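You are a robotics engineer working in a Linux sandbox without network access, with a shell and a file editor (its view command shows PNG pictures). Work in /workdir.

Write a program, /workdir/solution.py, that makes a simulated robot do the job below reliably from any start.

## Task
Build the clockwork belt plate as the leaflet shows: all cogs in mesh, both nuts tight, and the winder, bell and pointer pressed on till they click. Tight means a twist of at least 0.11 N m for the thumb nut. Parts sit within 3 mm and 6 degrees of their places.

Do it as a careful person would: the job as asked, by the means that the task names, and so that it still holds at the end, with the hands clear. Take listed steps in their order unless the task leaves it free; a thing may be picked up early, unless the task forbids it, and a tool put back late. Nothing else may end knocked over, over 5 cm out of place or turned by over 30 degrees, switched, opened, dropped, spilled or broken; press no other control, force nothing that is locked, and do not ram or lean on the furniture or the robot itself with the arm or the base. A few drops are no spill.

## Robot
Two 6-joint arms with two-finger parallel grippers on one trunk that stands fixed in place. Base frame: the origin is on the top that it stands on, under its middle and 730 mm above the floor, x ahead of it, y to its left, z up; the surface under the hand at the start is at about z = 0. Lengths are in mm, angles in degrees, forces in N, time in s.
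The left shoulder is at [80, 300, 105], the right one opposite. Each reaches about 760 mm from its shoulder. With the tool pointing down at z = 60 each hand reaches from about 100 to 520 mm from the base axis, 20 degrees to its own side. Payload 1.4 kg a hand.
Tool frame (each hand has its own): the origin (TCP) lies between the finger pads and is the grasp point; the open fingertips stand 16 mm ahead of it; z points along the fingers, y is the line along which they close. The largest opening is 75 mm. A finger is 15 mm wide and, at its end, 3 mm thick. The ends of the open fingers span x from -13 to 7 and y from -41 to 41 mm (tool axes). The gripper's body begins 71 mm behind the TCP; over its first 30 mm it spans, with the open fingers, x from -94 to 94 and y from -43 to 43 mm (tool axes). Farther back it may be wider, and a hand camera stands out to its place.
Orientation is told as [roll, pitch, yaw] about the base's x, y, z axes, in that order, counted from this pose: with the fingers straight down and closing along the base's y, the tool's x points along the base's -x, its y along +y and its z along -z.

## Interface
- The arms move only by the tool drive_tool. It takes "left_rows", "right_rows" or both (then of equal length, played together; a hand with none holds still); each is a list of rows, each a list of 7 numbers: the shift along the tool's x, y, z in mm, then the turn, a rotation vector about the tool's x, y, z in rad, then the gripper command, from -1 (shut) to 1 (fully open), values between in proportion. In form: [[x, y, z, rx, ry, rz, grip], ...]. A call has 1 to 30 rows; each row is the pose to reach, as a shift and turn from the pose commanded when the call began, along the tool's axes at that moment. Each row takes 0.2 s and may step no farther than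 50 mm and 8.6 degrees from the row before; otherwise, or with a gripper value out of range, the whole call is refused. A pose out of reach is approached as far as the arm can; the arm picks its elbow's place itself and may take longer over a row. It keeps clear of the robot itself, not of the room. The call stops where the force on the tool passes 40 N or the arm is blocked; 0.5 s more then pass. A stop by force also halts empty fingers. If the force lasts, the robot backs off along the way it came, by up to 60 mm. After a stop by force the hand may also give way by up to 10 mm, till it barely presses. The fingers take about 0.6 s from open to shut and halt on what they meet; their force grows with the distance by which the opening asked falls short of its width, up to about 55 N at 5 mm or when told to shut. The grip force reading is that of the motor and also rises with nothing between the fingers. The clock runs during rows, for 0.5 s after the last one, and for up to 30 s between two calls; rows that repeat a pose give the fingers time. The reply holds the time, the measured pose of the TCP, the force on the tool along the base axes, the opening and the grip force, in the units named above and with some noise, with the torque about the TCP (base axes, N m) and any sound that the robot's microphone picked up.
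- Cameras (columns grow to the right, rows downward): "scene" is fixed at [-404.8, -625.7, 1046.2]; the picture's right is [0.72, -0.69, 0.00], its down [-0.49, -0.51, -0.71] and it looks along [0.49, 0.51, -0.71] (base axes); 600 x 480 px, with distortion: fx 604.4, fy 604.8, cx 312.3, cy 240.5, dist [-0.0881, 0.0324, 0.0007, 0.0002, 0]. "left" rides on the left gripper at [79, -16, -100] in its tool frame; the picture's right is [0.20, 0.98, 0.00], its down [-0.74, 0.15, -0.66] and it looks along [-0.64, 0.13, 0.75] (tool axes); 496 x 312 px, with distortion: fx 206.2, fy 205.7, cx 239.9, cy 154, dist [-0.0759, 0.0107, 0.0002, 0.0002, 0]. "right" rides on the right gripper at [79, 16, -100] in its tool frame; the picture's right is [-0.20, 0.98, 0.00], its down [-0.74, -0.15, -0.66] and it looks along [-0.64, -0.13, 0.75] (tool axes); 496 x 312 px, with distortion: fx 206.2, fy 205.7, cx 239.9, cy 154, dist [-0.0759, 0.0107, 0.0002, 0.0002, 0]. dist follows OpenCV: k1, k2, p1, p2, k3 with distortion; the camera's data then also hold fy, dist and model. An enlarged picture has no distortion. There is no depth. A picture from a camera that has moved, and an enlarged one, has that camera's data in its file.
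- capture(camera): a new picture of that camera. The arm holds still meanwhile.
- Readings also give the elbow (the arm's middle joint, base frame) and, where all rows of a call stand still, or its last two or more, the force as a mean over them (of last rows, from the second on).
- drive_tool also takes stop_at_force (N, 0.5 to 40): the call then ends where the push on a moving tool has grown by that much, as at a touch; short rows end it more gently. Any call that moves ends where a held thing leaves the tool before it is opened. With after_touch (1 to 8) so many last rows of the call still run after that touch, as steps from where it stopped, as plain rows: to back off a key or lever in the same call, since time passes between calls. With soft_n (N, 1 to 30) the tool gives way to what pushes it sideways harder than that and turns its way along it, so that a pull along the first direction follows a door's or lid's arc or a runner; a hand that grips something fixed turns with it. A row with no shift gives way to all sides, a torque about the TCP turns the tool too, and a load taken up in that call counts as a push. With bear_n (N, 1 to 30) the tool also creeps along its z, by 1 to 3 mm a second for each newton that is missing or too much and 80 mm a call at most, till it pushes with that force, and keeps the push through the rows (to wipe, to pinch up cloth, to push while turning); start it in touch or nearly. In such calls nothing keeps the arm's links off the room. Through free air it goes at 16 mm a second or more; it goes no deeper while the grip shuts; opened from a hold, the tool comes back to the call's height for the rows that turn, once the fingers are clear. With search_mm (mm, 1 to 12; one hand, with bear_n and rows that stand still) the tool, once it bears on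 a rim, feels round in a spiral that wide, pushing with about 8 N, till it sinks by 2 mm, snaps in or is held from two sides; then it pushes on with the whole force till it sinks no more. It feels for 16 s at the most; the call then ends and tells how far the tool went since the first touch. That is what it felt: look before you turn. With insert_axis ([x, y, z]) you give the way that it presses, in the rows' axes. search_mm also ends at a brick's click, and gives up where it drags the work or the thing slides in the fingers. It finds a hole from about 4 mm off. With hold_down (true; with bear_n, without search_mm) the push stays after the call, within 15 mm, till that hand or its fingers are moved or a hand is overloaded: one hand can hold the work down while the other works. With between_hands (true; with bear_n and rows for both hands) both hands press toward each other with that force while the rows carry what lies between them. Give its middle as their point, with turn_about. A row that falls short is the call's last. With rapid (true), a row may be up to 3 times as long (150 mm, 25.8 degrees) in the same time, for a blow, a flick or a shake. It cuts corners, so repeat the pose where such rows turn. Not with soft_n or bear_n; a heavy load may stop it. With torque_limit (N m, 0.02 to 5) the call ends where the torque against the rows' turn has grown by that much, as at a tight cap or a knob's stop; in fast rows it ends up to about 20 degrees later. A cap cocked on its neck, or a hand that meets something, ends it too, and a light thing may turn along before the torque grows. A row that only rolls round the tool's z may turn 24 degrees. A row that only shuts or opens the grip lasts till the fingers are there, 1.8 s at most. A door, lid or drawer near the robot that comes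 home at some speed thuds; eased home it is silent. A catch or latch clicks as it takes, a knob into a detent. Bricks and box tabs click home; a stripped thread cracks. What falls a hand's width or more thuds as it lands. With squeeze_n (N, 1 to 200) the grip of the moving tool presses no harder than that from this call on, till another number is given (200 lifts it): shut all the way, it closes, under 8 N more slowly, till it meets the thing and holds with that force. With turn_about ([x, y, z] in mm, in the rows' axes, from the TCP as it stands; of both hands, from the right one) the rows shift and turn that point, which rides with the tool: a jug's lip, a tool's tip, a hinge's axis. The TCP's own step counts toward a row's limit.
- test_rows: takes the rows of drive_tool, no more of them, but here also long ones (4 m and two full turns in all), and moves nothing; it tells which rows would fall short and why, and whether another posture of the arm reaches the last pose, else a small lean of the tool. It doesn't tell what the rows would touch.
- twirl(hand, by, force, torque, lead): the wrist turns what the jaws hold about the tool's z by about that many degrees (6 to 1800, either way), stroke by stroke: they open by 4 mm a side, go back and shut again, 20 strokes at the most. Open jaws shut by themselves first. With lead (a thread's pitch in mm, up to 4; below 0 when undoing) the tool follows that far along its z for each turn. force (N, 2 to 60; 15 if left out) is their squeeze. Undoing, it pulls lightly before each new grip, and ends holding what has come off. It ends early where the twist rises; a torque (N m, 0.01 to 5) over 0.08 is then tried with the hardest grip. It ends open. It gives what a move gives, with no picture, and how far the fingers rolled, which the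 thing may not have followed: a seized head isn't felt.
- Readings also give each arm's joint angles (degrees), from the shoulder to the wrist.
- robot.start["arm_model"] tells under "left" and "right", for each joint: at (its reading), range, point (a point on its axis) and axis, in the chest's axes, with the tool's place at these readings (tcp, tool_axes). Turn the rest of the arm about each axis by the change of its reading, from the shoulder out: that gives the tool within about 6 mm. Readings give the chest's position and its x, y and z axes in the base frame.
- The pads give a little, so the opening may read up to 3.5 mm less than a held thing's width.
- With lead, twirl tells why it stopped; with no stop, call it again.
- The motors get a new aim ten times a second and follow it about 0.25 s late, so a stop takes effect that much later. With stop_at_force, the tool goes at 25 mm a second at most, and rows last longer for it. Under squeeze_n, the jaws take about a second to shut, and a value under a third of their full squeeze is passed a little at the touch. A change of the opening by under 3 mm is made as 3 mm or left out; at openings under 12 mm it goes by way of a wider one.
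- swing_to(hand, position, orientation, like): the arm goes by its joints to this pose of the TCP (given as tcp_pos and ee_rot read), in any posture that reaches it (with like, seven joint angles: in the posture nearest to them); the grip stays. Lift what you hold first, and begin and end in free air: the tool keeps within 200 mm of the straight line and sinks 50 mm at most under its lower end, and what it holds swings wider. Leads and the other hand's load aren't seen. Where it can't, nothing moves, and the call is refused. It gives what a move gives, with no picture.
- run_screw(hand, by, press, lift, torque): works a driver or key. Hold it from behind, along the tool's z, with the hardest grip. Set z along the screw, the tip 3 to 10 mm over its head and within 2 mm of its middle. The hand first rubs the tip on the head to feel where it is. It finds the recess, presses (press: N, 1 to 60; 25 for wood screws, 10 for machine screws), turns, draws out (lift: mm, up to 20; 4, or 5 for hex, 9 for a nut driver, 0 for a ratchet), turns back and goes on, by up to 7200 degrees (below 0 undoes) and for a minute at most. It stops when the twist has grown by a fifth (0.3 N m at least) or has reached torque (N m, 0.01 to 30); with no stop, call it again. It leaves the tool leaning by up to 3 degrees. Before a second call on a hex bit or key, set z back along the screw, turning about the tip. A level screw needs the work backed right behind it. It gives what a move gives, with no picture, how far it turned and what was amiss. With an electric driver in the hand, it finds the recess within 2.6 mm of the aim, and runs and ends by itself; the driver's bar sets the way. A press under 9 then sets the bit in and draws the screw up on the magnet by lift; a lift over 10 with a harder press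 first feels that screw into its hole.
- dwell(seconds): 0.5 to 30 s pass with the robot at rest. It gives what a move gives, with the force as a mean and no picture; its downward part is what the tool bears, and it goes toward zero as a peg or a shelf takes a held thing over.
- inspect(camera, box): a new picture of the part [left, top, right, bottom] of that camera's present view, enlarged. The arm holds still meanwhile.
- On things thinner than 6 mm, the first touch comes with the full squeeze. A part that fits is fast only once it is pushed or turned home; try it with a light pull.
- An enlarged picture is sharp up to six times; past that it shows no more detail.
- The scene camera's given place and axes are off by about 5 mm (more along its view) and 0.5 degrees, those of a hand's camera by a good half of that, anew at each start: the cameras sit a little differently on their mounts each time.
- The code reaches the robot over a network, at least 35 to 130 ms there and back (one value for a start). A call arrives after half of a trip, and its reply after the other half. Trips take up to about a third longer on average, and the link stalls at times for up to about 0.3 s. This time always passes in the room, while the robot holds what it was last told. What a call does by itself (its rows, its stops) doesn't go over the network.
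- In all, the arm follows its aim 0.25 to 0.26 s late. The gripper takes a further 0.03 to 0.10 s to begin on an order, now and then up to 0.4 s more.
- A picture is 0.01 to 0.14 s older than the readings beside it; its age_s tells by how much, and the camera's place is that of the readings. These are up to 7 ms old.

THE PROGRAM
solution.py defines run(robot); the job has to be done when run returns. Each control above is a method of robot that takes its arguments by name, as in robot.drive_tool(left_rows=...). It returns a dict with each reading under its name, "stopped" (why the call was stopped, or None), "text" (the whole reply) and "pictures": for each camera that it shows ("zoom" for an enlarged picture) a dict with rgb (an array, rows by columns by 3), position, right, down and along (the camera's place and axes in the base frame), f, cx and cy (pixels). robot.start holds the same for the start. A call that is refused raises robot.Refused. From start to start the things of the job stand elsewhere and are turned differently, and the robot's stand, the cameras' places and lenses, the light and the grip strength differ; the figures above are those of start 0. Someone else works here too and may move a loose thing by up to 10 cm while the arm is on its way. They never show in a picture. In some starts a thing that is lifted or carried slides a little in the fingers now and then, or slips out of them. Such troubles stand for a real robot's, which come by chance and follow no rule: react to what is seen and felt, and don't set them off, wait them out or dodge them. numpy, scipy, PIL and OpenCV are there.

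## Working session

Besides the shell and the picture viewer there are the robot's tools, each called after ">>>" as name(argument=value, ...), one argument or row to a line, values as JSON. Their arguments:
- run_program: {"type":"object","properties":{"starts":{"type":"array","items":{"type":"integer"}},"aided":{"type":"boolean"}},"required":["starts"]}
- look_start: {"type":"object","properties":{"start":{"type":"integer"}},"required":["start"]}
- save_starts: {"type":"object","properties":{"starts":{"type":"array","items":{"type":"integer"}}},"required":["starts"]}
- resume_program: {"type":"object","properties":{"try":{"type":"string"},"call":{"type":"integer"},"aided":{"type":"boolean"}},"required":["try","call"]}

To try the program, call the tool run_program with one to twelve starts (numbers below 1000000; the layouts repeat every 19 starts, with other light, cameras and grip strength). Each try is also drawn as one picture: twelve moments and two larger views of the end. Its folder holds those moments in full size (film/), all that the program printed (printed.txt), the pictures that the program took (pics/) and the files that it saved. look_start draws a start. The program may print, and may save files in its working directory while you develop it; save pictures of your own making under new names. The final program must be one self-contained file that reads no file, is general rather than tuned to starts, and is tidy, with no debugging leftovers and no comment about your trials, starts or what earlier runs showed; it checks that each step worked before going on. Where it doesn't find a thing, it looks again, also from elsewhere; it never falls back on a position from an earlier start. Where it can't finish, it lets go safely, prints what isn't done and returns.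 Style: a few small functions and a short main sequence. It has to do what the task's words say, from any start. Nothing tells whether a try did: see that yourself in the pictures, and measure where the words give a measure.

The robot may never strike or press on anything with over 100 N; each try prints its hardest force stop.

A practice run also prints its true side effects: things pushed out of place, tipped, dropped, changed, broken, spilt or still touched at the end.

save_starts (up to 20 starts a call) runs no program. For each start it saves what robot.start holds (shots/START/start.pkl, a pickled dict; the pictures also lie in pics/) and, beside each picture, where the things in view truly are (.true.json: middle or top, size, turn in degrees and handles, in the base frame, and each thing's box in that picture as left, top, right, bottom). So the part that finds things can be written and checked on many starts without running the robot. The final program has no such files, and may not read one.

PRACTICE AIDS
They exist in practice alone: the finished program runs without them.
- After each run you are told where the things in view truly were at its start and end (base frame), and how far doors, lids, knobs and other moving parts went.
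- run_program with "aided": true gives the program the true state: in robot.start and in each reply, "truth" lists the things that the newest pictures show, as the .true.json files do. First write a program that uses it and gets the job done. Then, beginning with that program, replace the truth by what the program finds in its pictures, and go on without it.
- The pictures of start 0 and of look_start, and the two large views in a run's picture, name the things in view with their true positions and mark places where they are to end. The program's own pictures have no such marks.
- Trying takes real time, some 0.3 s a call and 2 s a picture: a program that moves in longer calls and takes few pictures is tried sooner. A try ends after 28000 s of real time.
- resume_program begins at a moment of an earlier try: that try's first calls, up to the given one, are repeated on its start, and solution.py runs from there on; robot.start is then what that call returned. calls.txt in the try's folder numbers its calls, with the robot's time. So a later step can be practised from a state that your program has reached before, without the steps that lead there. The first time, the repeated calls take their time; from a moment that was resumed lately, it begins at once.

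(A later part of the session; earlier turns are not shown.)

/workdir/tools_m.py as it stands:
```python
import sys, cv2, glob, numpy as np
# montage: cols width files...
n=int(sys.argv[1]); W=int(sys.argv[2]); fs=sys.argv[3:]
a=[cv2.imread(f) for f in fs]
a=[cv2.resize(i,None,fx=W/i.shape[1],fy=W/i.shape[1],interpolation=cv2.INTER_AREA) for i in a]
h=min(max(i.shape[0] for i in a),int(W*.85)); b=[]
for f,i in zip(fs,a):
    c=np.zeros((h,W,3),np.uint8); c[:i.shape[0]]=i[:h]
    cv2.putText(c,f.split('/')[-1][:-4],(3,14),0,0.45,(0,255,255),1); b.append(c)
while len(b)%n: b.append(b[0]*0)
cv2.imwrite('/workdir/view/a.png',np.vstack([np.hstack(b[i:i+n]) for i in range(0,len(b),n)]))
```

>>> run_program(
  starts=[112,113,114,115,116,117,118,119,120,128,129,130],
)

```text
start 112: the program ran to its end; ended at 1320 s after 862 calls; force stops 0; side effects: none; picture: runs/037_start112/film.png
truly, at the start (base frame, mm): belt plate middle [317.0, 50.0, 36.0], turned -90.0 degrees; large gold cog middle [409.0, -282.0, 18.0], turned -23.0 degrees; copper double cog middle [215.0, -166.0, 22.0], turned 56.0 degrees; middle silver cog middle [250.0, 231.0, 17.0], turned 82.0 degrees; gold double cog middle [345.0, 215.0, 22.0], turned 92.0 degrees; single copper cog middle [456.0, 355.0, 18.0], turned -117.0 degrees; small silver cog middle [375.0, -170.0, 18.0], turned 63.0 degrees; cream collar middle [447.0, -81.0, 14.0], turned 171.0 degrees; bridge bar middle [455.0, 50.0, 22.0], turned -90.0 degrees; black pillar middle [392.0, -54.0, 23.0], turned 95.0 degrees; black pillar middle [508.0, -179.0, 23.0], turned -128.0 degrees; thumb nut middle [217.0, 284.0, 16.0], turned -20.0 degrees; thumb nut middle [315.0, -287.0, 16.0], turned 179.0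 degrees; butterfly winder middle [506.0, 82.0, 14.0], turned -99.0 degrees; silver bell middle [236.0, 364.0, 18.0], turned -47.0 degrees; red pointer middle [498.0, 28.0, 16.0], turned 171.0 degrees
truly, at the end (base frame, mm): belt plate middle [315.0, 45.0, 36.0], turned -90.0 degrees; large gold cog middle [303.0, 99.0, 29.0], turned 33.0 degrees; copper double cog middle [348.0, 94.0, 33.0], turned 112.0 degrees; middle silver cog middle [348.0, 48.0, 38.0], turned 41.0 degrees; gold double cog middle [348.0, 16.0, 33.0], turned 60.0 degrees; single copper cog middle [304.0, 7.0, 29.0], turned -173.0 degrees; small silver cog middle [300.0, -33.0, 29.0], turned 109.0 degrees; bridge bar middle [348.0, 56.0, 49.0], turned -90.0 degrees; black pillar middle [349.0, -21.0, 33.0], turned -98.0 degrees; thumb nut middle [348.0, 131.0, 58.0], turned -121.0 degrees; thumb nut middle [349.0, -21.0, 58.0], turned 79.0 degrees; butterfly winder middle [303.0, 99.0, 55.0], turned 90.0 degrees; silver bell middle [304.0, 7.0, 47.0], turned -91.0 degrees; red pointer middle [300.0, -40.0, 45.0], turned -90.0 degrees
fitted 000000000100030

start 113: the program ran to its end; ended at 1509 s after 888 calls; force stops 0; side effects: none; picture: runs/037_start113/film.png
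truly, at the start (base frame, mm): belt plate middle [317.0, 100.0, 36.0], turned -90.0 degrees; large gold cog middle [311.0, -251.0, 18.0], turned -59.0 degrees; copper double cog middle [230.0, -102.0, 22.0], turned -180.0 degrees; middle silver cog middle [227.0, 276.0, 17.0], turned -7.0 degrees; gold double cog middle [345.0, 265.0, 22.0], turned 92.0 degrees; single copper cog middle [458.0, 247.0, 18.0], turned 95.0 degrees; small silver cog middle [412.0, -206.0, 18.0], turned 175.0 degrees; cream collar middle [503.0, -39.0, 14.0], turned -53.0 degrees; bridge bar middle [455.0, 100.0, 22.0], turned -90.0 degrees; black pillar middle [504.0, 367.0, 23.0], turned 64.0 degrees; black pillar middle [493.0, 298.0, 23.0], turned -128.0 degrees; thumb nut middle [228.0, 332.0, 16.0], turned -27.0 degrees; thumb nut middle [458.0, -155.0, 16.0], turned 47.0 degrees; butterfly winder middle [388.0, -84.0, 14.0], turned -150.0 degrees; silver bell middle [446.0, 325.0, 18.0], turned 117.0 degrees; red pointer middle [227.0, -161.0, 16.0], turned -135.0 degrees
truly, at the end (base frame, mm): belt plate middle [309.0, 91.0, 36.0], turned -93.0 degrees; large gold cog middle [299.0, 145.0, 29.0], turned 59.0 degrees; copper double cog middle [344.0, 138.0, 33.0], turned -95.0 degrees; middle silver cog middle [342.0, 93.0, 38.0], turned -66.0 degrees; gold double cog middle [340.0, 60.0, 33.0], turned 46.0 degrees; single copper cog middle [295.0, 54.0, 29.0], turned 11.0 degrees; small silver cog middle [289.0, 14.0, 29.0], turned -143.0 degrees; bridge bar middle [342.0, 100.0, 49.0], turned -93.0 degrees; black pillar middle [346.0, 176.0, 33.0], turned 33.0 degrees; black pillar middle [338.0, 23.0, 33.0], turned -177.0 degrees; thumb nut middle [346.0, 175.0,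 58.0], turned -117.0 degrees; thumb nut middle [339.0, 24.0, 58.0], turned -72.0 degrees; butterfly winder middle [299.0, 146.0, 55.0], turned 86.0 degrees; silver bell middle [295.0, 54.0, 47.0], turned 83.0 degrees; red pointer middle [288.0, 8.0, 45.0], turned -95.0 degrees
fitted 011000000000000

start 114: the program ran to its end; ended at 1316 s after 853 calls; force stops 0; side effects: none; picture: runs/037_start114/film.png
truly, at the start (base frame, mm): belt plate middle [317.0, 50.0, 36.0], turned -90.0 degrees; large gold cog middle [346.0, -292.0, 18.0], turned 28.0 degrees; copper double cog middle [344.0, -144.0, 22.0], turned -35.0 degrees; middle silver cog middle [112.0, 117.0, 8.0], turned 74.0 degrees; gold double cog middle [345.0, 215.0, 22.0], turned 92.0 degrees; single copper cog middle [453.0, 315.0, 18.0], turned -167.0 degrees; small silver cog middle [462.0, -240.0, 18.0], turned -97.0 degrees; cream collar middle [498.0, 238.0, 14.0], turned -21.0 degrees; bridge bar middle [455.0, 50.0, 22.0], turned -90.0 degrees; black pillar middle [275.0, 367.0, 23.0], turned -168.0 degrees; black pillar middle [486.0, 40.0, 23.0], turned -126.0 degrees; thumb nut middle [498.0, 175.0, 16.0], turned 14.0 degrees; thumb nut middle [103.0, -144.0, 7.0], turned -120.0 degrees; butterfly winder middle [227.0, -215.0, 14.0], turned -142.0 degrees; silver bell middle [252.0, 321.0, 18.0], turned 29.0 degrees; red pointer middle [485.0, -161.0, 16.0], turned 117.0 degrees
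truly, at the end (base frame, mm): belt plate middle [318.0, 49.0, 36.0], turned -89.0 degrees; large gold cog middle [304.0, 103.0, 29.0], turned 92.0 degrees; copper double cog middle [350.0, 98.0, 33.0], turned -5.0 degrees; middle silver cog middle [350.0, 53.0, 38.0], turned 98.0 degrees; gold double cog middle [351.0, 20.0, 33.0], turned 79.0 degrees; single copper cog middle [307.0, 11.0, 29.0], turned 137.0 degrees; small silver cog middle [303.0, -29.0, 29.0], turned -44.0 degrees; cream collar middle [350.0, 53.0, 25.0], turned -47.0 degrees; bridge bar middle [350.0, 59.0, 49.0], turned -89.0 degrees; black pillar middle [351.0, -16.0, 33.0], turned -138.0 degrees; thumb nut middle [349.0, 135.0, 58.0], turned 8.0 degrees; thumb nut middle [352.0, -17.0, 58.0], turned -156.0 degrees; butterfly winder middle [304.0, 102.0, 55.0], turned 91.0 degrees; silver bell middle [307.0, 11.0, 47.0], turned 0.0 degrees; red pointer middle [303.0, -36.0, 45.0], turned -90.0 degrees
fitted 000000000010100

start 115: the program ran to its end; ended at 1946 s after 1167 calls; force stops 0; side effects: none; picture: runs/037_start115/film.png
truly, at the start (base frame, mm): belt plate middle [317.0, 50.0, 36.0], turned -90.0 degrees; large gold cog middle [368.0, -271.0, 18.0], turned 162.0 degrees; copper double cog middle [401.0, -140.0, 22.0], turned 106.0 degrees; middle silver cog middle [206.0, 233.0, 17.0], turned 135.0 degrees; gold double cog middle [282.0, 268.0, 22.0], turned -75.0 degrees; single copper cog middle [373.0, 346.0, 18.0], turned -130.0 degrees; small silver cog middle [184.0, -156.0, 9.0], turned -37.0 degrees; cream collar middle [253.0, 364.0, 14.0], turned -15.0 degrees; bridge bar middle [455.0, 50.0, 22.0], turned -90.0 degrees; black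 pillar middle [467.0, 318.0, 23.0], turned 142.0 degrees; black pillar middle [493.0, -198.0, 23.0], turned -63.0 degrees; thumb nut middle [507.0, 250.0, 16.0], turned 25.0 degrees; thumb nut middle [285.0, -269.0, 16.0], turned 91.0 degrees; butterfly winder middle [481.0, -152.0, 14.0], turned 108.0 degrees; silver bell middle [504.0, 146.0, 18.0], turned -32.0 degrees; red pointer middle [411.0, -40.0, 16.0], turned 134.0 degrees
truly, at the end (base frame, mm): belt plate middle [325.0, 54.0, 36.0], turned -83.0 degrees; large gold cog middle [306.0, 106.0, 29.0], turned -143.0 degrees; copper double cog middle [352.0, 106.0, 33.0], turned 152.0 degrees; middle silver cog middle [357.0, 61.0, 38.0], turned 140.0 degrees; gold double cog middle [361.0, 28.0, 33.0], turned -80.0 degrees; single copper cog middle [317.0, 15.0, 29.0], turned -174.0 degrees; small silver cog middle [318.0, -25.0, 29.0], turned -80.0 degrees; bridge bar middle [356.0, 68.0, 49.0], turned -83.0 degrees; black pillar middle [348.0, 143.0, 33.0], turned 116.0 degrees; thumb nut middle [348.0, 143.0, 58.0], turned 18.0 degrees; thumb nut middle [365.0, -8.0, 58.0], turned -5.0 degrees; butterfly winder middle [307.0, 106.0, 55.0], turned 96.0 degrees; silver bell middle [318.0, 15.0, 47.0], turned -55.0 degrees; red pointer middle [319.0, -32.0, 45.0], turned -84.0 degrees
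fitted 001000000001a00

start 116: the program ran to its end; ended at 346 s after 164 calls; force stops 0; side effects: none; picture: runs/037_start116/film.png
truly, at the start (base frame, mm): belt plate middle [317.0, 250.0, 36.0], turned -90.0 degrees; large gold cog middle [372.0, 84.0, 18.0], turned -73.0 degrees; copper double cog middle [58.0, 126.0, 13.0], turned 108.0 degrees; middle silver cog middle [194.0, 439.0, 14.0], turned -70.0 degrees; gold double cog middle [345.0, 415.0, 22.0], turned 92.0 degrees; single copper cog middle [491.0, 426.0, 18.0], turned 176.0 degrees; small silver cog middle [288.0, -36.0, 18.0], turned 103.0 degrees; cream collar middle [495.0, 181.0, 14.0], turned -111.0 degrees; bridge bar middle [455.0, 250.0, 22.0], turned -90.0 degrees; black pillar middle [344.0, 566.0, 23.0], turned 27.0 degrees; black pillar middle [250.0, 84.0, 23.0], turned 98.0 degrees; thumb nut middle [438.0, 529.0, 16.0], turned 132.0 degrees; thumb nut middle [468.0, 93.0, 16.0], turned 69.0 degrees; butterfly winder middle [358.0, -73.0, 14.0], turned 32.0 degrees; silver bell middle [502.0, 284.0, 18.0], turned -108.0 degrees; red pointer middle [495.0, 48.0, 16.0], turned -78.0 degrees
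truly, at the end (base frame, mm): belt plate middle [317.0, 250.0, 36.0], turned -90.0 degrees; large gold cog middle [372.0, 84.0, 18.0], turned -73.0 degrees; copper double cog middle [58.0, 126.0, 13.0], turned 108.0 degrees; middle silver cog middle [194.0, 439.0, 14.0], turned -70.0 degrees; gold double cog middle [345.0, 415.0, 22.0], turned 92.0 degrees; single copper cog middle [491.0, 426.0, 18.0], turned 176.0 degrees; small silver cog middle [288.0, -36.0, 18.0], turned 103.0 degrees; cream collar middle [315.0, 260.0, 26.0], turned -102.0 degrees; bridge bar middle [455.0, 250.0, 22.0], turned -90.0 degrees; black pillar middle [344.0, 566.0, 23.0], turned 27.0 degrees; black pillar middle [250.0, 84.0, 23.0], turned 98.0 degrees; thumb nut middle [438.0, 529.0, 16.0], turned 132.0 degrees; thumb nut middle [468.0, 93.0, 16.0], turned 69.0 degrees; butterfly winder middle [358.0, -73.0, 14.0], turned 32.0 degrees; silver bell middle [502.0, 284.0, 18.0], turned -108.0 degrees; red pointer middle [495.0, 48.0, 16.0], turned -78.0 degrees
fitted XXXXXXXXXXXXXXX

start 117: the program ran to its end; ended at 1224 s after 837 calls; force stops 0; side effects: none; picture: runs/037_start117/film.png
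truly, at the start (base frame, mm): belt plate middle [317.0, 150.0, 36.0], turned -90.0 degrees; large gold cog middle [200.0, -119.0, 17.0], turned 176.0 degrees; copper double cog middle [357.0, -29.0, 22.0], turned 136.0 degrees; middle silver cog middle [265.0, 320.0, 17.0], turned 22.0 degrees; gold double cog middle [190.0, 366.0, 18.0], turned 106.0 degrees; single copper cog middle [278.0, 434.0, 18.0], turned -166.0 degrees; small silver cog middle [491.0, -35.0, 18.0], turned -146.0 degrees; cream collar middle [380.0, 424.0, 14.0], turned 41.0 degrees; bridge bar middle [455.0, 150.0, 22.0], turned -90.0 degrees; black pillar middle [423.0, 366.0, 23.0], turned 117.0 degrees; black pillar middle [375.0, -161.0, 23.0], turned 59.0 degrees; thumb nut middle [491.0, 391.0, 16.0], turned 35.0 degrees; thumb nut middle [511.0, 276.0, 16.0], turned -126.0 degrees; butterfly winder middle [487.0, -132.0, 14.0], turned -115.0 degrees; silver bell middle [434.0, 412.0, 18.0], turned 74.0 degrees; red pointer middle [236.0, -190.0, 16.0], turned -91.0 degrees
truly, at the end (base frame, mm): belt plate middle [311.0, 149.0, 36.0], turned -91.0 degrees; large gold cog middle [300.0, 203.0, 29.0], turned -153.0 degrees; copper double cog middle [345.0, 197.0, 33.0], turned 152.0 degrees; middle silver cog middle [344.0, 152.0, 38.0], turned 7.0 degrees; gold double cog middle [343.0, 119.0, 33.0], turned 3.0 degrees; single copper cog middle [298.0, 112.0, 29.0], turned 121.0 degrees; small silver cog middle [293.0, 72.0, 29.0], turned -145.0 degrees; cream collar middle [344.0, 152.0, 25.0], turned 1.0 degrees; bridge bar middle [344.0, 159.0, 49.0], turned -92.0 degrees; black pillar middle [346.0, 234.0, 33.0], turned 18.0 degrees; black pillar middle [343.0, 82.0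, 33.0], turned 93.0 degrees; thumb nut middle [346.0, 234.0, 58.0], turned -93.0 degrees; thumb nut middle [343.0, 82.0, 58.0], turned 138.0 degrees; butterfly winder middle [300.0, 203.0, 55.0], turned 88.0 degrees; silver bell middle [298.0, 112.0, 47.0], turned 28.0 degrees; red pointer middle [294.0, 65.0, 45.0], turned -88.0 degrees
fitted 000000000100000

start 118: the program ran to its end; ended at 1369 s after 868 calls; force stops 0; side effects: none; picture: runs/037_start118/film.png
truly, at the start (base frame, mm): belt plate middle [317.0, 50.0, 36.0], turned -90.0 degrees; large gold cog middle [345.0, -125.0, 18.0], turned 36.0 degrees; copper double cog middle [293.0, -245.0, 22.0], turned 51.0 degrees; middle silver cog middle [265.0, 220.0, 17.0], turned 22.0 degrees; gold double cog middle [345.0, 215.0, 22.0], turned 92.0 degrees; single copper cog middle [342.0, 307.0, 18.0], turned -10.0 degrees; small silver cog middle [176.0, -158.0, 9.0], turned -165.0 degrees; cream collar middle [300.0, 387.0, 14.0], turned -118.0 degrees; bridge bar middle [455.0, 50.0, 22.0], turned -90.0 degrees; black pillar middle [387.0, 372.0, 23.0], turned -63.0 degrees; black pillar middle [484.0, -210.0, 23.0], turned -76.0 degrees; thumb nut middle [494.0, 168.0, 16.0], turned 72.0 degrees; thumb nut middle [513.0, -71.0, 16.0], turned 89.0 degrees; butterfly winder middle [466.0, -70.0, 14.0], turned -15.0 degrees; silver bell middle [502.0, 315.0, 18.0], turned -104.0 degrees; red pointer middle [447.0, -275.0, 16.0], turned 31.0 degrees
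truly, at the end (base frame, mm): belt plate middle [315.0, 47.0, 36.0], turned -90.0 degrees; large gold cog middle [302.0, 100.0, 29.0], turned 46.0 degrees; copper double cog middle [347.0, 96.0, 33.0], turned 123.0 degrees; middle silver cog middle [348.0, 50.0, 38.0], turned -42.0 degrees; gold double cog middle [348.0, 17.0, 33.0], turned 87.0 degrees; single copper cog middle [303.0, 9.0, 29.0], turned -50.0 degrees; small silver cog middle [299.0, -31.0, 29.0], turned -155.0 degrees; cream collar middle [348.0, 50.0, 25.0], turned -163.0 degrees; bridge bar middle [347.0, 58.0, 49.0], turned -90.0 degrees; black pillar middle [347.0, 133.0, 33.0], turned -108.0 degrees; black pillar middle [348.0, -19.0, 33.0], turned -45.0 degrees; thumb nut middle [348.0, 133.0, 58.0], turned 77.0 degrees; thumb nut middle [348.0, -19.0, 58.0], turned 59.0 degrees; butterfly winder middle [302.0, 100.0, 55.0], turned 91.0 degrees; silver bell middle [303.0, 9.0, 47.0], turned -149.0 degrees; red pointer middle [299.0, -38.0, 45.0], turned -90.0 degrees
fitted 000000000001000

start 119: the program ran to its end; ended at 1176 s after 825 calls; force stops 0; side effects: none; picture: runs/037_start119/film.png
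truly, at the start (base frame, mm): belt plate middle [317.0, 150.0, 36.0], turned -90.0 degrees; large gold cog middle [402.0, -177.0, 18.0], turned -47.0 degrees; copper double cog middle [216.0, 0.0, 22.0], turned 169.0 degrees; middle silver cog middle [199.0, 322.0, 15.0], turned -180.0 degrees; gold double cog middle [345.0, 315.0, 22.0], turned 92.0 degrees; single copper cog middle [257.0, 449.0, 18.0], turned -72.0 degrees; small silver cog middle [296.0, 3.0, 18.0], turned 141.0 degrees; cream collar middle [494.0, 209.0, 14.0], turned 48.0 degrees; bridge bar middle [455.0, 150.0, 22.0], turned -90.0 degrees; black pillar middle [422.0, -55.0, 23.0], turned -75.0 degrees; black pillar middle [521.0, -82.0, 23.0], turned 61.0 degrees; thumb nut middle [490.0, 399.0, 16.0], turned 40.0 degrees; thumb nut middle [428.0, -88.0, 16.0], turned -176.0 degrees; butterfly winder middle [252.0, -163.0, 14.0], turned 147.0 degrees; silver bell middle [370.0, 469.0, 18.0], turned -148.0 degrees; red pointer middle [369.0, -103.0, 16.0], turned -133.0 degrees
truly, at the end (base frame, mm): belt plate middle [311.0, 150.0, 36.0], turned -90.0 degrees; large gold cog middle [298.0, 204.0, 29.0], turned -14.0 degrees; copper double cog middle [344.0, 198.0, 33.0], turned -150.0 degrees; middle silver cog middle [343.0, 153.0, 38.0], turned 120.0 degrees; gold double cog middle [343.0, 120.0, 33.0], turned 43.0 degrees; single copper cog middle [298.0, 112.0, 29.0], turned -142.0 degrees; small silver cog middle [294.0, 72.0, 29.0], turned 146.0 degrees; cream collar middle [343.0, 153.0, 25.0], turned 35.0 degrees; bridge bar middle [343.0, 160.0, 49.0], turned -90.0 degrees; black pillar middle [344.0, 235.0, 33.0], turned -120.0 degrees; black pillar middle [343.0, 83.0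, 33.0], turned 73.0 degrees; thumb nut middle [344.0, 235.0, 58.0], turned -57.0 degrees; thumb nut middle [343.0, 83.0, 58.0], turned 166.0 degrees; butterfly winder middle [299.0, 203.0, 55.0], turned 89.0 degrees; silver bell middle [299.0, 112.0, 47.0], turned 148.0 degrees; red pointer middle [294.0, 65.0, 46.0], turned -89.0 degrees
fitted 000000000000001

start 120: the program ran to its end; ended at 1219 s after 822 calls; force stops 0; side effects: none; picture: runs/037_start120/film.png
truly, at the start (base frame, mm): belt plate middle [317.0, -50.0, 36.0], turned -90.0 degrees; large gold cog middle [340.0, -396.0, 18.0], turned 168.0 degrees; copper double cog middle [309.0, -205.0, 22.0], turned -108.0 degrees; middle silver cog middle [106.0, 74.0, 8.0], turned -34.0 degrees; gold double cog middle [345.0, 115.0, 22.0], turned 92.0 degrees; single copper cog middle [276.0, 287.0, 18.0], turned -3.0 degrees; small silver cog middle [253.0, -361.0, 18.0], turned -132.0 degrees; cream collar middle [449.0, 95.0, 14.0], turned -11.0 degrees; bridge bar middle [455.0, -50.0, 22.0], turned -90.0 degrees; black pillar middle [429.0, 172.0, 23.0], turned -15.0 degrees; black pillar middle [374.0, -187.0, 23.0], turned -122.0 degrees; thumb nut middle [233.0, 217.0, 16.0], turned 48.0 degrees; thumb nut middle [447.0, -298.0, 16.0], turned -170.0 degrees; butterfly winder middle [457.0, -209.0, 14.0], turned -156.0 degrees; silver bell middle [509.0, -42.0, 18.0], turned 8.0 degrees; red pointer middle [454.0, -250.0, 16.0], turned 127.0 degrees
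truly, at the end (base frame, mm): belt plate middle [317.0, -53.0, 36.0], turned -90.0 degrees; large gold cog middle [304.0, 0.0, 29.0], turned -132.0 degrees; copper double cog middle [349.0, -4.0, 33.0], turned -99.0 degrees; middle silver cog middle [349.0, -49.0, 38.0], turned -77.0 degrees; gold double cog middle [349.0, -83.0, 33.0], turned 71.0 degrees; single copper cog middle [305.0, -91.0, 29.0], turned -57.0 degrees; small silver cog middle [301.0, -131.0, 29.0], turned -85.0 degrees; cream collar middle [349.0, -49.0, 25.0], turned -52.0 degrees; bridge bar middle [349.0, -43.0, 49.0], turned -90.0 degrees; black pillar middle [349.0, 33.0, 33.0], turned -44.0 degrees; black pillar middle [350.0, -119.0, 33.0], turned -105.0 degrees; thumb nut middle [349.0, 33.0, 58.0], turned -8.0 degrees; thumb nut middle [350.0, -119.0, 58.0], turned -175.0 degrees; butterfly winder middle [304.0, 0.0, 55.0], turned 90.0 degrees; silver bell middle [305.0, -91.0, 47.0], turned 22.0 degrees; red pointer middle [301.0, -138.0, 45.0], turned -92.0 degrees
fitted 001000000000100

start 128: the program ran to its end; ended at 1530 s after 863 calls; force stops 0; side effects: none; picture: runs/037_start128/film.png
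truly, at the start (base frame, mm): belt plate middle [317.0, 100.0, 36.0], turned -90.0 degrees; large gold cog middle [345.0, -75.0, 18.0], turned 36.0 degrees; copper double cog middle [463.0, -92.0, 22.0], turned -79.0 degrees; middle silver cog middle [265.0, 270.0, 17.0], turned 22.0 degrees; gold double cog middle [345.0, 265.0, 22.0], turned 92.0 degrees; single copper cog middle [300.0, 394.0, 18.0], turned 15.0 degrees; small silver cog middle [267.0, -191.0, 18.0], turned -85.0 degrees; cream collar middle [525.0, 345.0, 14.0], turned 8.0 degrees; bridge bar middle [455.0, 100.0, 22.0], turned -90.0 degrees; black pillar middle [393.0, 384.0, 23.0], turned -2.0 degrees; black pillar middle [355.0, -207.0, 23.0], turned 125.0 degrees; thumb nut middle [438.0, 404.0, 16.0], turned -131.0 degrees; butterfly winder middle [537.0, -150.0, 10.0], turned -103.0 degrees; silver bell middle [208.0, 362.0, 18.0], turned 27.0 degrees; red pointer middle [405.0, -218.0, 16.0], turned -177.0 degrees; green project board middle [370.0, 100.0, 10.0], turned -90.0 degrees
truly, at the end (base frame, mm): belt plate middle [356.0, 272.0, 36.0], turned 119.0 degrees; large gold cog middle [393.0, 231.0, 29.0], turned -88.0 degrees; copper double cog middle [351.0, 213.0, 33.0], turned 147.0 degrees; middle silver cog middle [329.0, 253.0, 38.0], turned -162.0 degrees; gold double cog middle [313.0, 282.0, 33.0], turned -78.0 degrees; single copper cog middle [348.0, 311.0, 29.0], turned 151.0 degrees; small silver cog middle [333.0, 348.0, 29.0], turned 157.0 degrees; cream collar middle [329.0, 253.0, 25.0], turned 162.0 degrees; bridge bar middle [333.0, 247.0, 49.0], turned 119.0 degrees; black pillar middle [369.0, 181.0, 33.0], turned 177.0 degrees; black pillar middle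 [296.0, 314.0, 33.0], turned 26.0 degrees; thumb nut middle [368.0, 181.0, 60.0], turned 138.0 degrees; thumb nut middle [225.0, -188.0, 16.0], turned -152.0 degrees; butterfly winder middle [538.0, -151.0, 10.0], turned -103.0 degrees; silver bell middle [208.0, 362.0, 18.0], turned 27.0 degrees; red pointer middle [405.0, -218.0, 16.0], turned -177.0 degrees
fitted 00000000000XXXX

start 129: the program ran to its end; ended at 1349 s after 841 calls; force stops 0; side effects: none; picture: runs/037_start129/film.png
truly, at the start (base frame, mm): belt plate middle [317.0, -50.0, 36.0], turned -90.0 degrees; large gold cog middle [234.0, -367.0, 18.0], turned 128.0 degrees; copper double cog middle [396.0, -216.0, 22.0], turned 78.0 degrees; middle silver cog middle [118.0, 55.0, 8.0], turned -17.0 degrees; gold double cog middle [345.0, 115.0, 22.0], turned 92.0 degrees; single copper cog middle [242.0, 210.0, 18.0], turned 67.0 degrees; small silver cog middle [410.0, -365.0, 18.0], turned 20.0 degrees; cream collar middle [422.0, 12.0, 14.0], turned 165.0 degrees; bridge bar middle [455.0, -50.0, 22.0], turned -90.0 degrees; black pillar middle [480.0, -241.0, 23.0], turned -171.0 degrees; black pillar middle [508.0, -201.0, 23.0], turned 151.0 degrees; thumb nut middle [313.0, -387.0, 16.0], turned -111.0 degrees; butterfly winder middle [468.0, -317.0, 14.0], turned 152.0 degrees; silver bell middle [441.0, 167.0, 18.0], turned 153.0 degrees; red pointer middle [319.0, -258.0, 16.0], turned -16.0 degrees; green project board middle [370.0, -50.0, 10.0], turned -90.0 degrees
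truly, at the end (base frame, mm): belt plate middle [316.0, -53.0, 36.0], turned -91.0 degrees; large gold cog middle [304.0, 1.0, 29.0], turned -165.0 degrees; copper double cog middle [349.0, -4.0, 33.0], turned 92.0 degrees; middle silver cog middle [348.0, -50.0, 38.0], turned -28.0 degrees; gold double cog middle [348.0, -83.0, 33.0], turned 60.0 degrees; single copper cog middle [303.0, -90.0, 29.0], turned 42.0 degrees; small silver cog middle [299.0, -130.0, 29.0], turned 49.0 degrees; cream collar middle [348.0, -50.0, 25.0], turned 60.0 degrees; bridge bar middle [349.0, -43.0, 49.0], turned -91.0 degrees; black pillar middle [348.0, -119.0, 33.0], turned -162.0 degrees; black pillar middle [350.0, 33.0, 33.0], turned 178.0 degrees; thumb nut middle [350.0, 33.0, 58.0], turned -157.0 degrees; thumb nut middle [348.0, -119.0, 58.0], turned -102.0 degrees; butterfly winder middle [304.0, 1.0, 55.0], turned -91.0 degrees; silver bell middle [303.0, -90.0, 47.0], turned 107.0 degrees; red pointer middle [298.0, -137.0, 45.0], turned -93.0 degrees
fitted 000000000000100

start 130: the program ran to its end; ended at 1333 s after 844 calls; force stops 0; side effects: none; picture: runs/037_start130/film.png
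truly, at the start (base frame, mm): belt plate middle [317.0, 50.0, 36.0], turned -90.0 degrees; large gold cog middle [482.0, -213.0, 18.0], turned 15.0 degrees; copper double cog middle [218.0, -140.0, 22.0], turned 33.0 degrees; middle silver cog middle [265.0, 220.0, 17.0], turned 22.0 degrees; gold double cog middle [345.0, 215.0, 22.0], turned 92.0 degrees; single copper cog middle [238.0, 307.0, 18.0], turned 28.0 degrees; small silver cog middle [260.0, -221.0, 18.0], turned 79.0 degrees; cream collar middle [496.0, -20.0, 14.0], turned 176.0 degrees; bridge bar middle [455.0, 50.0, 22.0], turned -90.0 degrees; black pillar middle [507.0, 158.0, 23.0], turned -10.0 degrees; black pillar middle [499.0, 211.0, 23.0], turned 46.0 degrees; thumb nut middle [315.0, 314.0, 16.0], turned 72.0 degrees; thumb nut middle [299.0, -125.0, 16.0], turned 71.0 degrees; butterfly winder middle [276.0, -299.0, 14.0], turned -95.0 degrees; silver bell middle [383.0, 372.0, 18.0], turned -69.0 degrees; red pointer middle [410.0, -220.0, 16.0], turned 93.0 degrees
truly, at the end (base frame, mm): belt plate middle [316.0, 42.0, 36.0], turned -91.0 degrees; large gold cog middle [304.0, 95.0, 29.0], turned 59.0 degrees; copper double cog middle [349.0, 90.0, 33.0], turned 63.0 degrees; middle silver cog middle [349.0, 44.0, 38.0], turned 10.0 degrees; gold double cog middle [348.0, 11.0, 33.0], turned 73.0 degrees; single copper cog middle [303.0, 4.0, 29.0], turned 13.0 degrees; small silver cog middle [299.0, -36.0, 29.0], turned 94.0 degrees; cream collar middle [349.0, 44.0, 25.0], turned -135.0 degrees; bridge bar middle [348.0, 51.0, 49.0], turned -90.0 degrees; black pillar middle [348.0, -25.0, 33.0], turned -37.0 degrees; black pillar middle [349.0, 127.0, 33.0], turned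 30.0 degrees; thumb nut middle [350.0, 127.0, 58.0], turned 13.0 degrees; thumb nut middle [348.0, -25.0, 58.0], turned -41.0 degrees; butterfly winder middle [304.0, 95.0, 55.0], turned 90.0 degrees; silver bell middle [303.0, 4.0, 47.0], turned -102.0 degrees; red pointer middle [299.0, -43.0, 45.0], turned -91.0 degrees
fitted 000000000000310
```

```bash
cd /workdir; for d in runs/037_*; do echo $d; grep -E "Setback|Giving|FAILED" $d/log.txt | cut -c1-130 | uniq -c; done
```

```text
runs/037_start112
      1 Setback: the left arm stopped: stopped in row 5 (left hand): the held thing left the tool; the commanded pose is now the measured 
      1 Setback: the left arm stopped: stopped in row 11 (left hand): the held thing left the tool; the commanded pose is now the measured
      1 Setback: the silver bell is not seen in the hand.
      1 Setback: the left arm stopped: stopped in row 1 (left hand): the held thing left the tool; the commanded pose is now the measured 
runs/037_start113
      1 Setback: the large gold cog is not where it was.
      1 Setback: the copper double cog is not where it was.
runs/037_start114
      1 Setback: the fingers missed the part.
      1 Setback: the butterfly winder is not where it was.
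runs/037_start115
      1 Setback: the copper double cog is not where it was.
      1 Setback: the left arm stopped: row 1 steps farther than a row can; nothing moved.
      1 Setback: the left arm stopped: stopped in row 4 (left hand): the held thing left the tool; the commanded pose is now the measured 
      9 Setback: the butterfly winder is not where it was.
runs/037_start116
      1 Setback: the cream collar has not gone home.
     11 Setback: the left arm stopped: out of reach.
      1 FAILED cream collar s2
      1 Giving up: the cream collar could not be fitted.
runs/037_start117
      1 Setback: the left arm stopped: stopped in row 5 (left hand): the held thing left the tool; the commanded pose is now the measured 
runs/037_start118
      1 Setback: the thumb nut is not where it was.
runs/037_start119
      1 Setback: the red pointer is not seen in the hand.
runs/037_start120
      1 Setback: the copper double cog is not where it was.
      1 Setback: there is no way to take the butterfly winder.
runs/037_start128
      1 Setback: the plate is not seen.
      1 Setback: there is no way to bring the thumb nut within reach.
      1 Setback: the right arm stopped: stopped in row 5 (right hand): the held thing left the tool; the commanded pose is now the measure
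      9 Setback: the plate is not seen.
      1 FAILED thumb nut  = sight_plate(bench, arm, held=part)
      1 Giving up: the thumb nut could not be fitted.
runs/037_start129
      1 Setback: the left arm stopped: stopped in row 4 (left hand): the held thing left the tool; the commanded pose is now the measured 
runs/037_start130
      3 Setback: the right arm stopped: out of reach.
      1 Setback: the left arm stopped: stopped in row 4 (left hand): the held thing left the tool; the commanded pose is now the measured 
```

```bash
cd /workdir && awk '/== step 0 /{f=1} f' runs/037_start116/log.txt | cut -c1-170 | grep -v "scene " | head -90
```

```text
== step 0 cream collar: call 55, 282 s, sim 109
cream collar [460.97 168.8    8.46] left 6.277386290966958
    v016_loose_cream_collar 0.97 (array([459.04, 169.28,  10.61]), 0.4)
  loose [458.78 169.35  10.65] 2.0498905355987596
   gap [[ 0.49 -0.51  0.96]] [ 0.02 -0.03 -0.18  0.07 -0.03  0.13] [15.89 43.47 65.7  61.78 91.18  0.17]
    v017_held_cream_collar 0.72 [ 1.99 -0.64  0.64 -0.35 -0.89 -0.05]
   gap [[-4.4   0.55 -0.22]] [0.06 0.09 0.04 0.91 0.01 0.01] [ 10.25   6.92 106.8   58.05  90.44  -6.05]
    v018_held_cream_collar 0.59 [ 0.07 -0.04 -0.07  0.5  -0.01  0.98]
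    v019_plate 0.76 [284.84 239.13  -0.02   0.1    0.04  -0.94] 984
   gap [[-3.1   1.19 -0.09]] [-0.12 -0.02  0.08  0.63 -0.07 -0.29] [ 10.18   6.82 107.7   57.25  89.88  -7.19]
   gap [[-0.42  0.79  1.11]] [-0.11  0.3  -0.58  0.74  0.04 -0.07] [ 10.18   6.82 107.7   57.25  89.88  -7.19]
   gap [[-1.94 -0.06 -1.39]] [0.1  0.13 0.2  0.14 0.08 0.23] [ 10.18   6.82 107.7   57.25  89.88  -7.19]
  depth 12.272094066574802 12.270898637334135 [ 0.09 -0.27]
    v020_held_cream_collar 0.63 [ 4.65 -0.45 -6.72  1.58  9.14  1.77]
    v021_plate 0.71 [285.41 238.78  -0.17   0.02  -0.01  -0.83] 1002
  entry 14.225222462213623 18.86079535415713 1.7240902432164302 9.682486099787548
   gap [[-0.89  1.47 -1.68]] [-0.18  0.28  0.09  0.11  0.12 -0.08] [ 10.23  -3.86 116.83  49.51  89.48  -8.76]
    v022_held_cream_collar 0.52 [-6.13  1.02  6.01 -0.21 -5.45  2.64]
    v023_plate 0.72 [285.2  238.78  -0.29  -0.02   0.    -0.85] 991
   gap [[-1.18 -0.3  -2.  ]] [ 0.22  0.26  0.17 -0.02  0.22  0.25] [  9.64   1.63 111.95  54.43  88.   -11.74]
   gap [[-0.19 -0.37 -1.66]] [ 0.02  0.21  0.16 -0.2  -0.08  0.06] [  9.64   1.63 111.95  54.43  88.   -11.74]
  depth 6.37488637952125 6.266737759172955 [-0.88 -0.45]
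    v024_held_cream_collar 0.61 [-0.21  0.   -0.91  0.33  5.72  3.41]
    v025_plate 0.73 [285.29 238.8   -0.53  -0.06  -0.07  -0.85] 949
  entry 7.386083243246798 6.961518797411994 0.6549382093223454 6.1323438543190125
  seat 0 24.122329182860344 [-2.6, 1.2, 23.0]
  seat 0 24.123585517810614 [-2.9, 1.6, 23.3]
    v026_plate 0.75 [290.07 237.48   0.31  -0.23  -0.77  -1.08] 969
    v027_pin_cream_collar 0.29 [-1.31  0.88  0.37  0.05 -0.08  0.24]
  check 0.29101986 -1.2781275786543287 0.736296828480873 0.0919679224023004 0.33535303444134745
    v028_plate 0.79 [284.59 238.82   0.37   0.08   0.12  -0.83] 975
    v029_pin_cream_collar 0.60 [-3.24  0.12  0.08 -0.03 -0.62  0.11]
  check 0.5993883 -5.4106534881741695 1.7710005057179368 0.6180126062781945 0.20795770324258916
    v030_plate 0.77 [286.38 239.27   0.37   0.    -0.15  -0.53] 844
    v031_pin_cream_collar 0.50 [-1.93 -2.55 -0.39  0.21 -0.3   0.21]
  check 0.5046131 -5.70783590065228 1.709871685629566 0.36617021789807574 0.3113952082801254
    v032_plate 0.78 [286.45 240.07   0.75   0.21  -0.1   -0.81] 976
    v033_pin_cream_collar 0.55 [-1.62  2.61 -0.47 -0.35 -0.44 -0.36]
  check 0.5542794 -5.660392342766914 1.6748617038944558 0.5630498222358888 -0.26279054248210054
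Setback: the cream collar has not gone home.
    v034_loose_cream_collar 0.59 (array([155.19, 291.23,   7.06]), 88.9)
cream collar [155.19 291.23   7.06] left inf
    ! 119 drive_tool None ["left hand out of reach, approached as far as the arm can: row 5 (row 5: the arm would meet the robot's body; short by 13.0 mm and 5.0 degrees)
Setback: the left arm stopped: out of reach.
cream collar [155.19 291.23   7.06] left inf
    ! 123 drive_tool None ["left hand out of reach, approached as far as the arm can: row 3 (row 3: the arm would meet the robot's body; short by 12.0 mm and 5.0 degrees)
Setback: the left arm stopped: out of reach.
cream collar [155.19 291.23   7.06] left inf
    ! 127 drive_tool None ["left hand out of reach, approached as far as the arm can: row 3 (row 3: the arm would meet the robot's body; short by 14.0 mm and 6.0 degrees)
Setback: the left arm stopped: out of reach.
cream collar [155.19 291.23   7.06] left inf
    ! 131 drive_tool None ["left hand out of reach, approached as far as the arm can: row 3 (row 3: the arm would meet the robot's body; short by 13.0 mm and 7.0 degrees)
Setback: the left arm stopped: out of reach.
cream collar [155.19 291.23   7.06] left inf
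    ! 135 drive_tool None ["left hand out of reach, approached as far as the arm can: row 3 (row 3: the arm would meet the robot's body; short by 13.0 mm and 7.0 degrees)
Setback: the left arm stopped: out of reach.
cream collar [155.19 291.23   7.06] left inf
    ! 139 drive_tool None ["left hand out of reach, approached as far as the arm can: row 3 (row 3: the arm would meet the robot's body; short by 13.0 mm and 7.0 degrees)
Setback: the left arm stopped: out of reach.
cream collar [155.19 291.23   7.06] left inf
    ! 143 drive_tool None ["left hand out of reach, approached as far as the arm can: row 3 (row 3: the arm would meet the robot's body; short by 13.0 mm and 7.0 degrees)
Setback: the left arm stopped: out of reach.
cream collar [155.19 291.23   7.06] left inf
    ! 147 drive_tool None ["left hand out of reach, approached as far as the arm can: row 3 (row 3: the arm would meet the robot's body; short by 11.0 mm and 6.0 degrees)
Setback: the left arm stopped: out of reach.
cream collar [155.19 291.23   7.06] left inf
    ! 151 drive_tool None ["left hand out of reach, approached as far as the arm can: row 3 (row 3: the arm would meet the robot's body; short by 13.0 mm and 6.0 degrees)
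Setback: the left arm stopped: out of reach.
cream collar [155.19 291.23   7.06] left inf
    ! 155 drive_tool None ["left hand out of reach, approached as far as the arm can: row 3 (row 3: the arm would meet the robot's body; short by 12.0 mm and 6.0 degrees)
Setback: the left arm stopped: out of reach.
cream collar [155.19 291.23   7.06] left inf
    ! 159 drive_tool None ["left hand out of reach, approached as far as the arm can: row 3 (row 3: the arm would meet the robot's body; short by 12.0 mm and 5.0 degrees)
Setback: the left arm stopped: out of reach.
FAILED cream collar s2
    try: _send(self,aims,**k)
         ~~~~~^^^^^^^^^^^^^^^
  File "solution.py", line 706, in send
    raise Stopped(f"the {self.hand} arm stopped: {reason}")
<run_path>.Stopped: the left arm stopped: out of reach

The above exception was the direct cause of the following exception:

Traceback (most recent call last):
  File "solution.py", line 1942, in install
    try: _install(bench,part)
         ~~~~~~~~^^^^^^^^^^^^
  File "solution.py", line 1818, in install
    raise Trouble(f"the {part.name} could not be fitted") from trouble
<run_path>.Trouble: the cream collar could not be fitted
```

```bash
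cd /workdir && R=runs/037_start116; python3 tools_m.py 4 400 $R/v017*.jpg $R/v018*.jpg $R/v020*.jpg $R/v022*.jpg $R/v024*.jpg $R/v025*.jpg $R/v026*.jpg $R/v027*.jpg $R/v028*.jpg $R/v029*.jpg $R/v030*.jpg $R/v034*.jpg; head -60 $R/log.txt | grep -v "scene " | cut -c1-200 | head -40
```

```text
Fri Dec 25 21:19:06 2026
    v001_plate 0.64 [285.31 240.53  -3.41  -0.07   0.41  -0.66] 1029
    v002_plate 0.71 [285.89 239.44  -4.88  -0.1    0.45  -0.79] 1029
    v003_plate 0.70 [285.99 239.35  -0.04  -0.     0.02  -0.82] 1029
    v004_plate 0.02 [279.89 239.79  -3.78   0.27  -0.03  -0.85] 1013
    v005_regain 0.77 [325.28 247.36   1.67   0.93  -1.07  -1.54]
    v006_plate 0.76 [286.68 239.62   0.46  -0.16  -0.02  -0.7 ] 881
    v007_plate 0.77 [286.99 240.2    0.27   0.24  -0.2   -0.47] 986
    v008_plate 0.68 [286.62 239.97   0.25  -0.13  -0.09  -0.99] 856
    v009_plate 0.83 [285.59 239.69  -0.39   0.08   0.03  -0.66] 807
    errors left [  0.72  -0.46   0.62   0.9   -0.97   1.28 -24.76  -4.89   0.14   1.61  -3.39  -3.63  -0.16  -0.01  -0.07] (np.float32(0.8719731), array([ -0.39, -17.42, 139.1 ]))
    v010_plate 0.04 [283.97 243.16   4.21   0.21   0.21  -0.47] 759
    v011_regain 0.69 [319.48 256.99   8.49   0.61  -1.19   0.45]
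    v012_plate 0.75 [289.99 239.33  -0.59  -0.17  -0.14  -1.36] 429
    v013_plate 0.66 [282.23 241.87  -0.43   0.11   0.2    0.02] 647
    v014_plate 0.68 [283.35 241.29   0.01   0.27   0.47  -1.1 ] 966
    v015_plate 0.64 [284.94 240.25  -0.73   0.12   0.01  -0.31] 369
    errors right [ -1.23   0.16   0.83   0.27  -1.01  -0.38 -40.92  -3.93  -0.48  -1.99  -0.84  -1.41  -0.25  -0.05  -0.04] (np.float32(0.911371), array([ -0.52, -21.34, 137.29]))
== step 0 cream collar: call 55, 282 s, sim 109
cream collar [460.97 168.8    8.46] left 6.277386290966958
    v016_loose_cream_collar 0.97 (array([459.04, 169.28,  10.61]), 0.4)
  loose [458.78 169.35  10.65] 2.0498905355987596
   gap [[ 0.49 -0.51  0.96]] [ 0.02 -0.03 -0.18  0.07 -0.03  0.13] [15.89 43.47 65.7  61.78 91.18  0.17]
    v017_held_cream_collar 0.72 [ 1.99 -0.64  0.64 -0.35 -0.89 -0.05]
   gap [[-4.4   0.55 -0.22]] [0.06 0.09 0.04 0.91 0.01 0.01] [ 10.25   6.92 106.8   58.05  90.44  -6.05]
    v018_held_cream_collar 0.59 [ 0.07 -0.04 -0.07  0.5  -0.01  0.98]
    v019_plate 0.76 [284.84 239.13  -0.02   0.1    0.04  -0.94] 984
   gap [[-3.1   1.19 -0.09]] [-0.12 -0.02  0.08  0.63 -0.07 -0.29] [ 10.18   6.82 107.7   57.25  89.88  -7.19]
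   gap [[-0.42  0.79  1.11]] [-0.11  0.3  -0.58  0.74  0.04 -0.07] [ 10.18   6.82 107.7   57.25  89.88  -7.19]
   gap [[-1.94 -0.06 -1.39]] [0.1  0.13 0.2  0.14 0.08 0.23] [ 10.18   6.82 107.7   57.25  89.88  -7.19]
  depth 12.272094066574802 12.270898637334135 [ 0.09 -0.27]
    v020_held_cream_collar 0.63 [ 4.65 -0.45 -6.72  1.58  9.14  1.77]
    v021_plate 0.71 [285.41 238.78  -0.17   0.02  -0.01  -0.83] 1002
  entry 14.225222462213623 18.86079535415713 1.7240902432164302 9.682486099787548
   gap [[-0.89  1.47 -1.68]] [-0.18  0.28  0.09  0.11  0.12 -0.08] [ 10.23  -3.86 116.83  49.51  89.48  -8.76]
    v022_held_cream_collar 0.52 [-6.13  1.02  6.01 -0.21 -5.45  2.64]
    v023_plate 0.72 [285.2  238.78  -0.29  -0.02   0.    -0.85] 991
   gap [[-1.18 -0.3  -2.  ]] [ 0.22  0.26  0.17 -0.02  0.22  0.25] [  9.64   1.63 111.95  54.43  88.   -11.74]
   gap [[-0.19 -0.37 -1.66]] [ 0.02  0.21  0.16 -0.2  -0.08  0.06] [  9.64   1.63 111.95  54.43  88.   -11.74]
  depth 6.37488637952125 6.266737759172955 [-0.88 -0.45]
```

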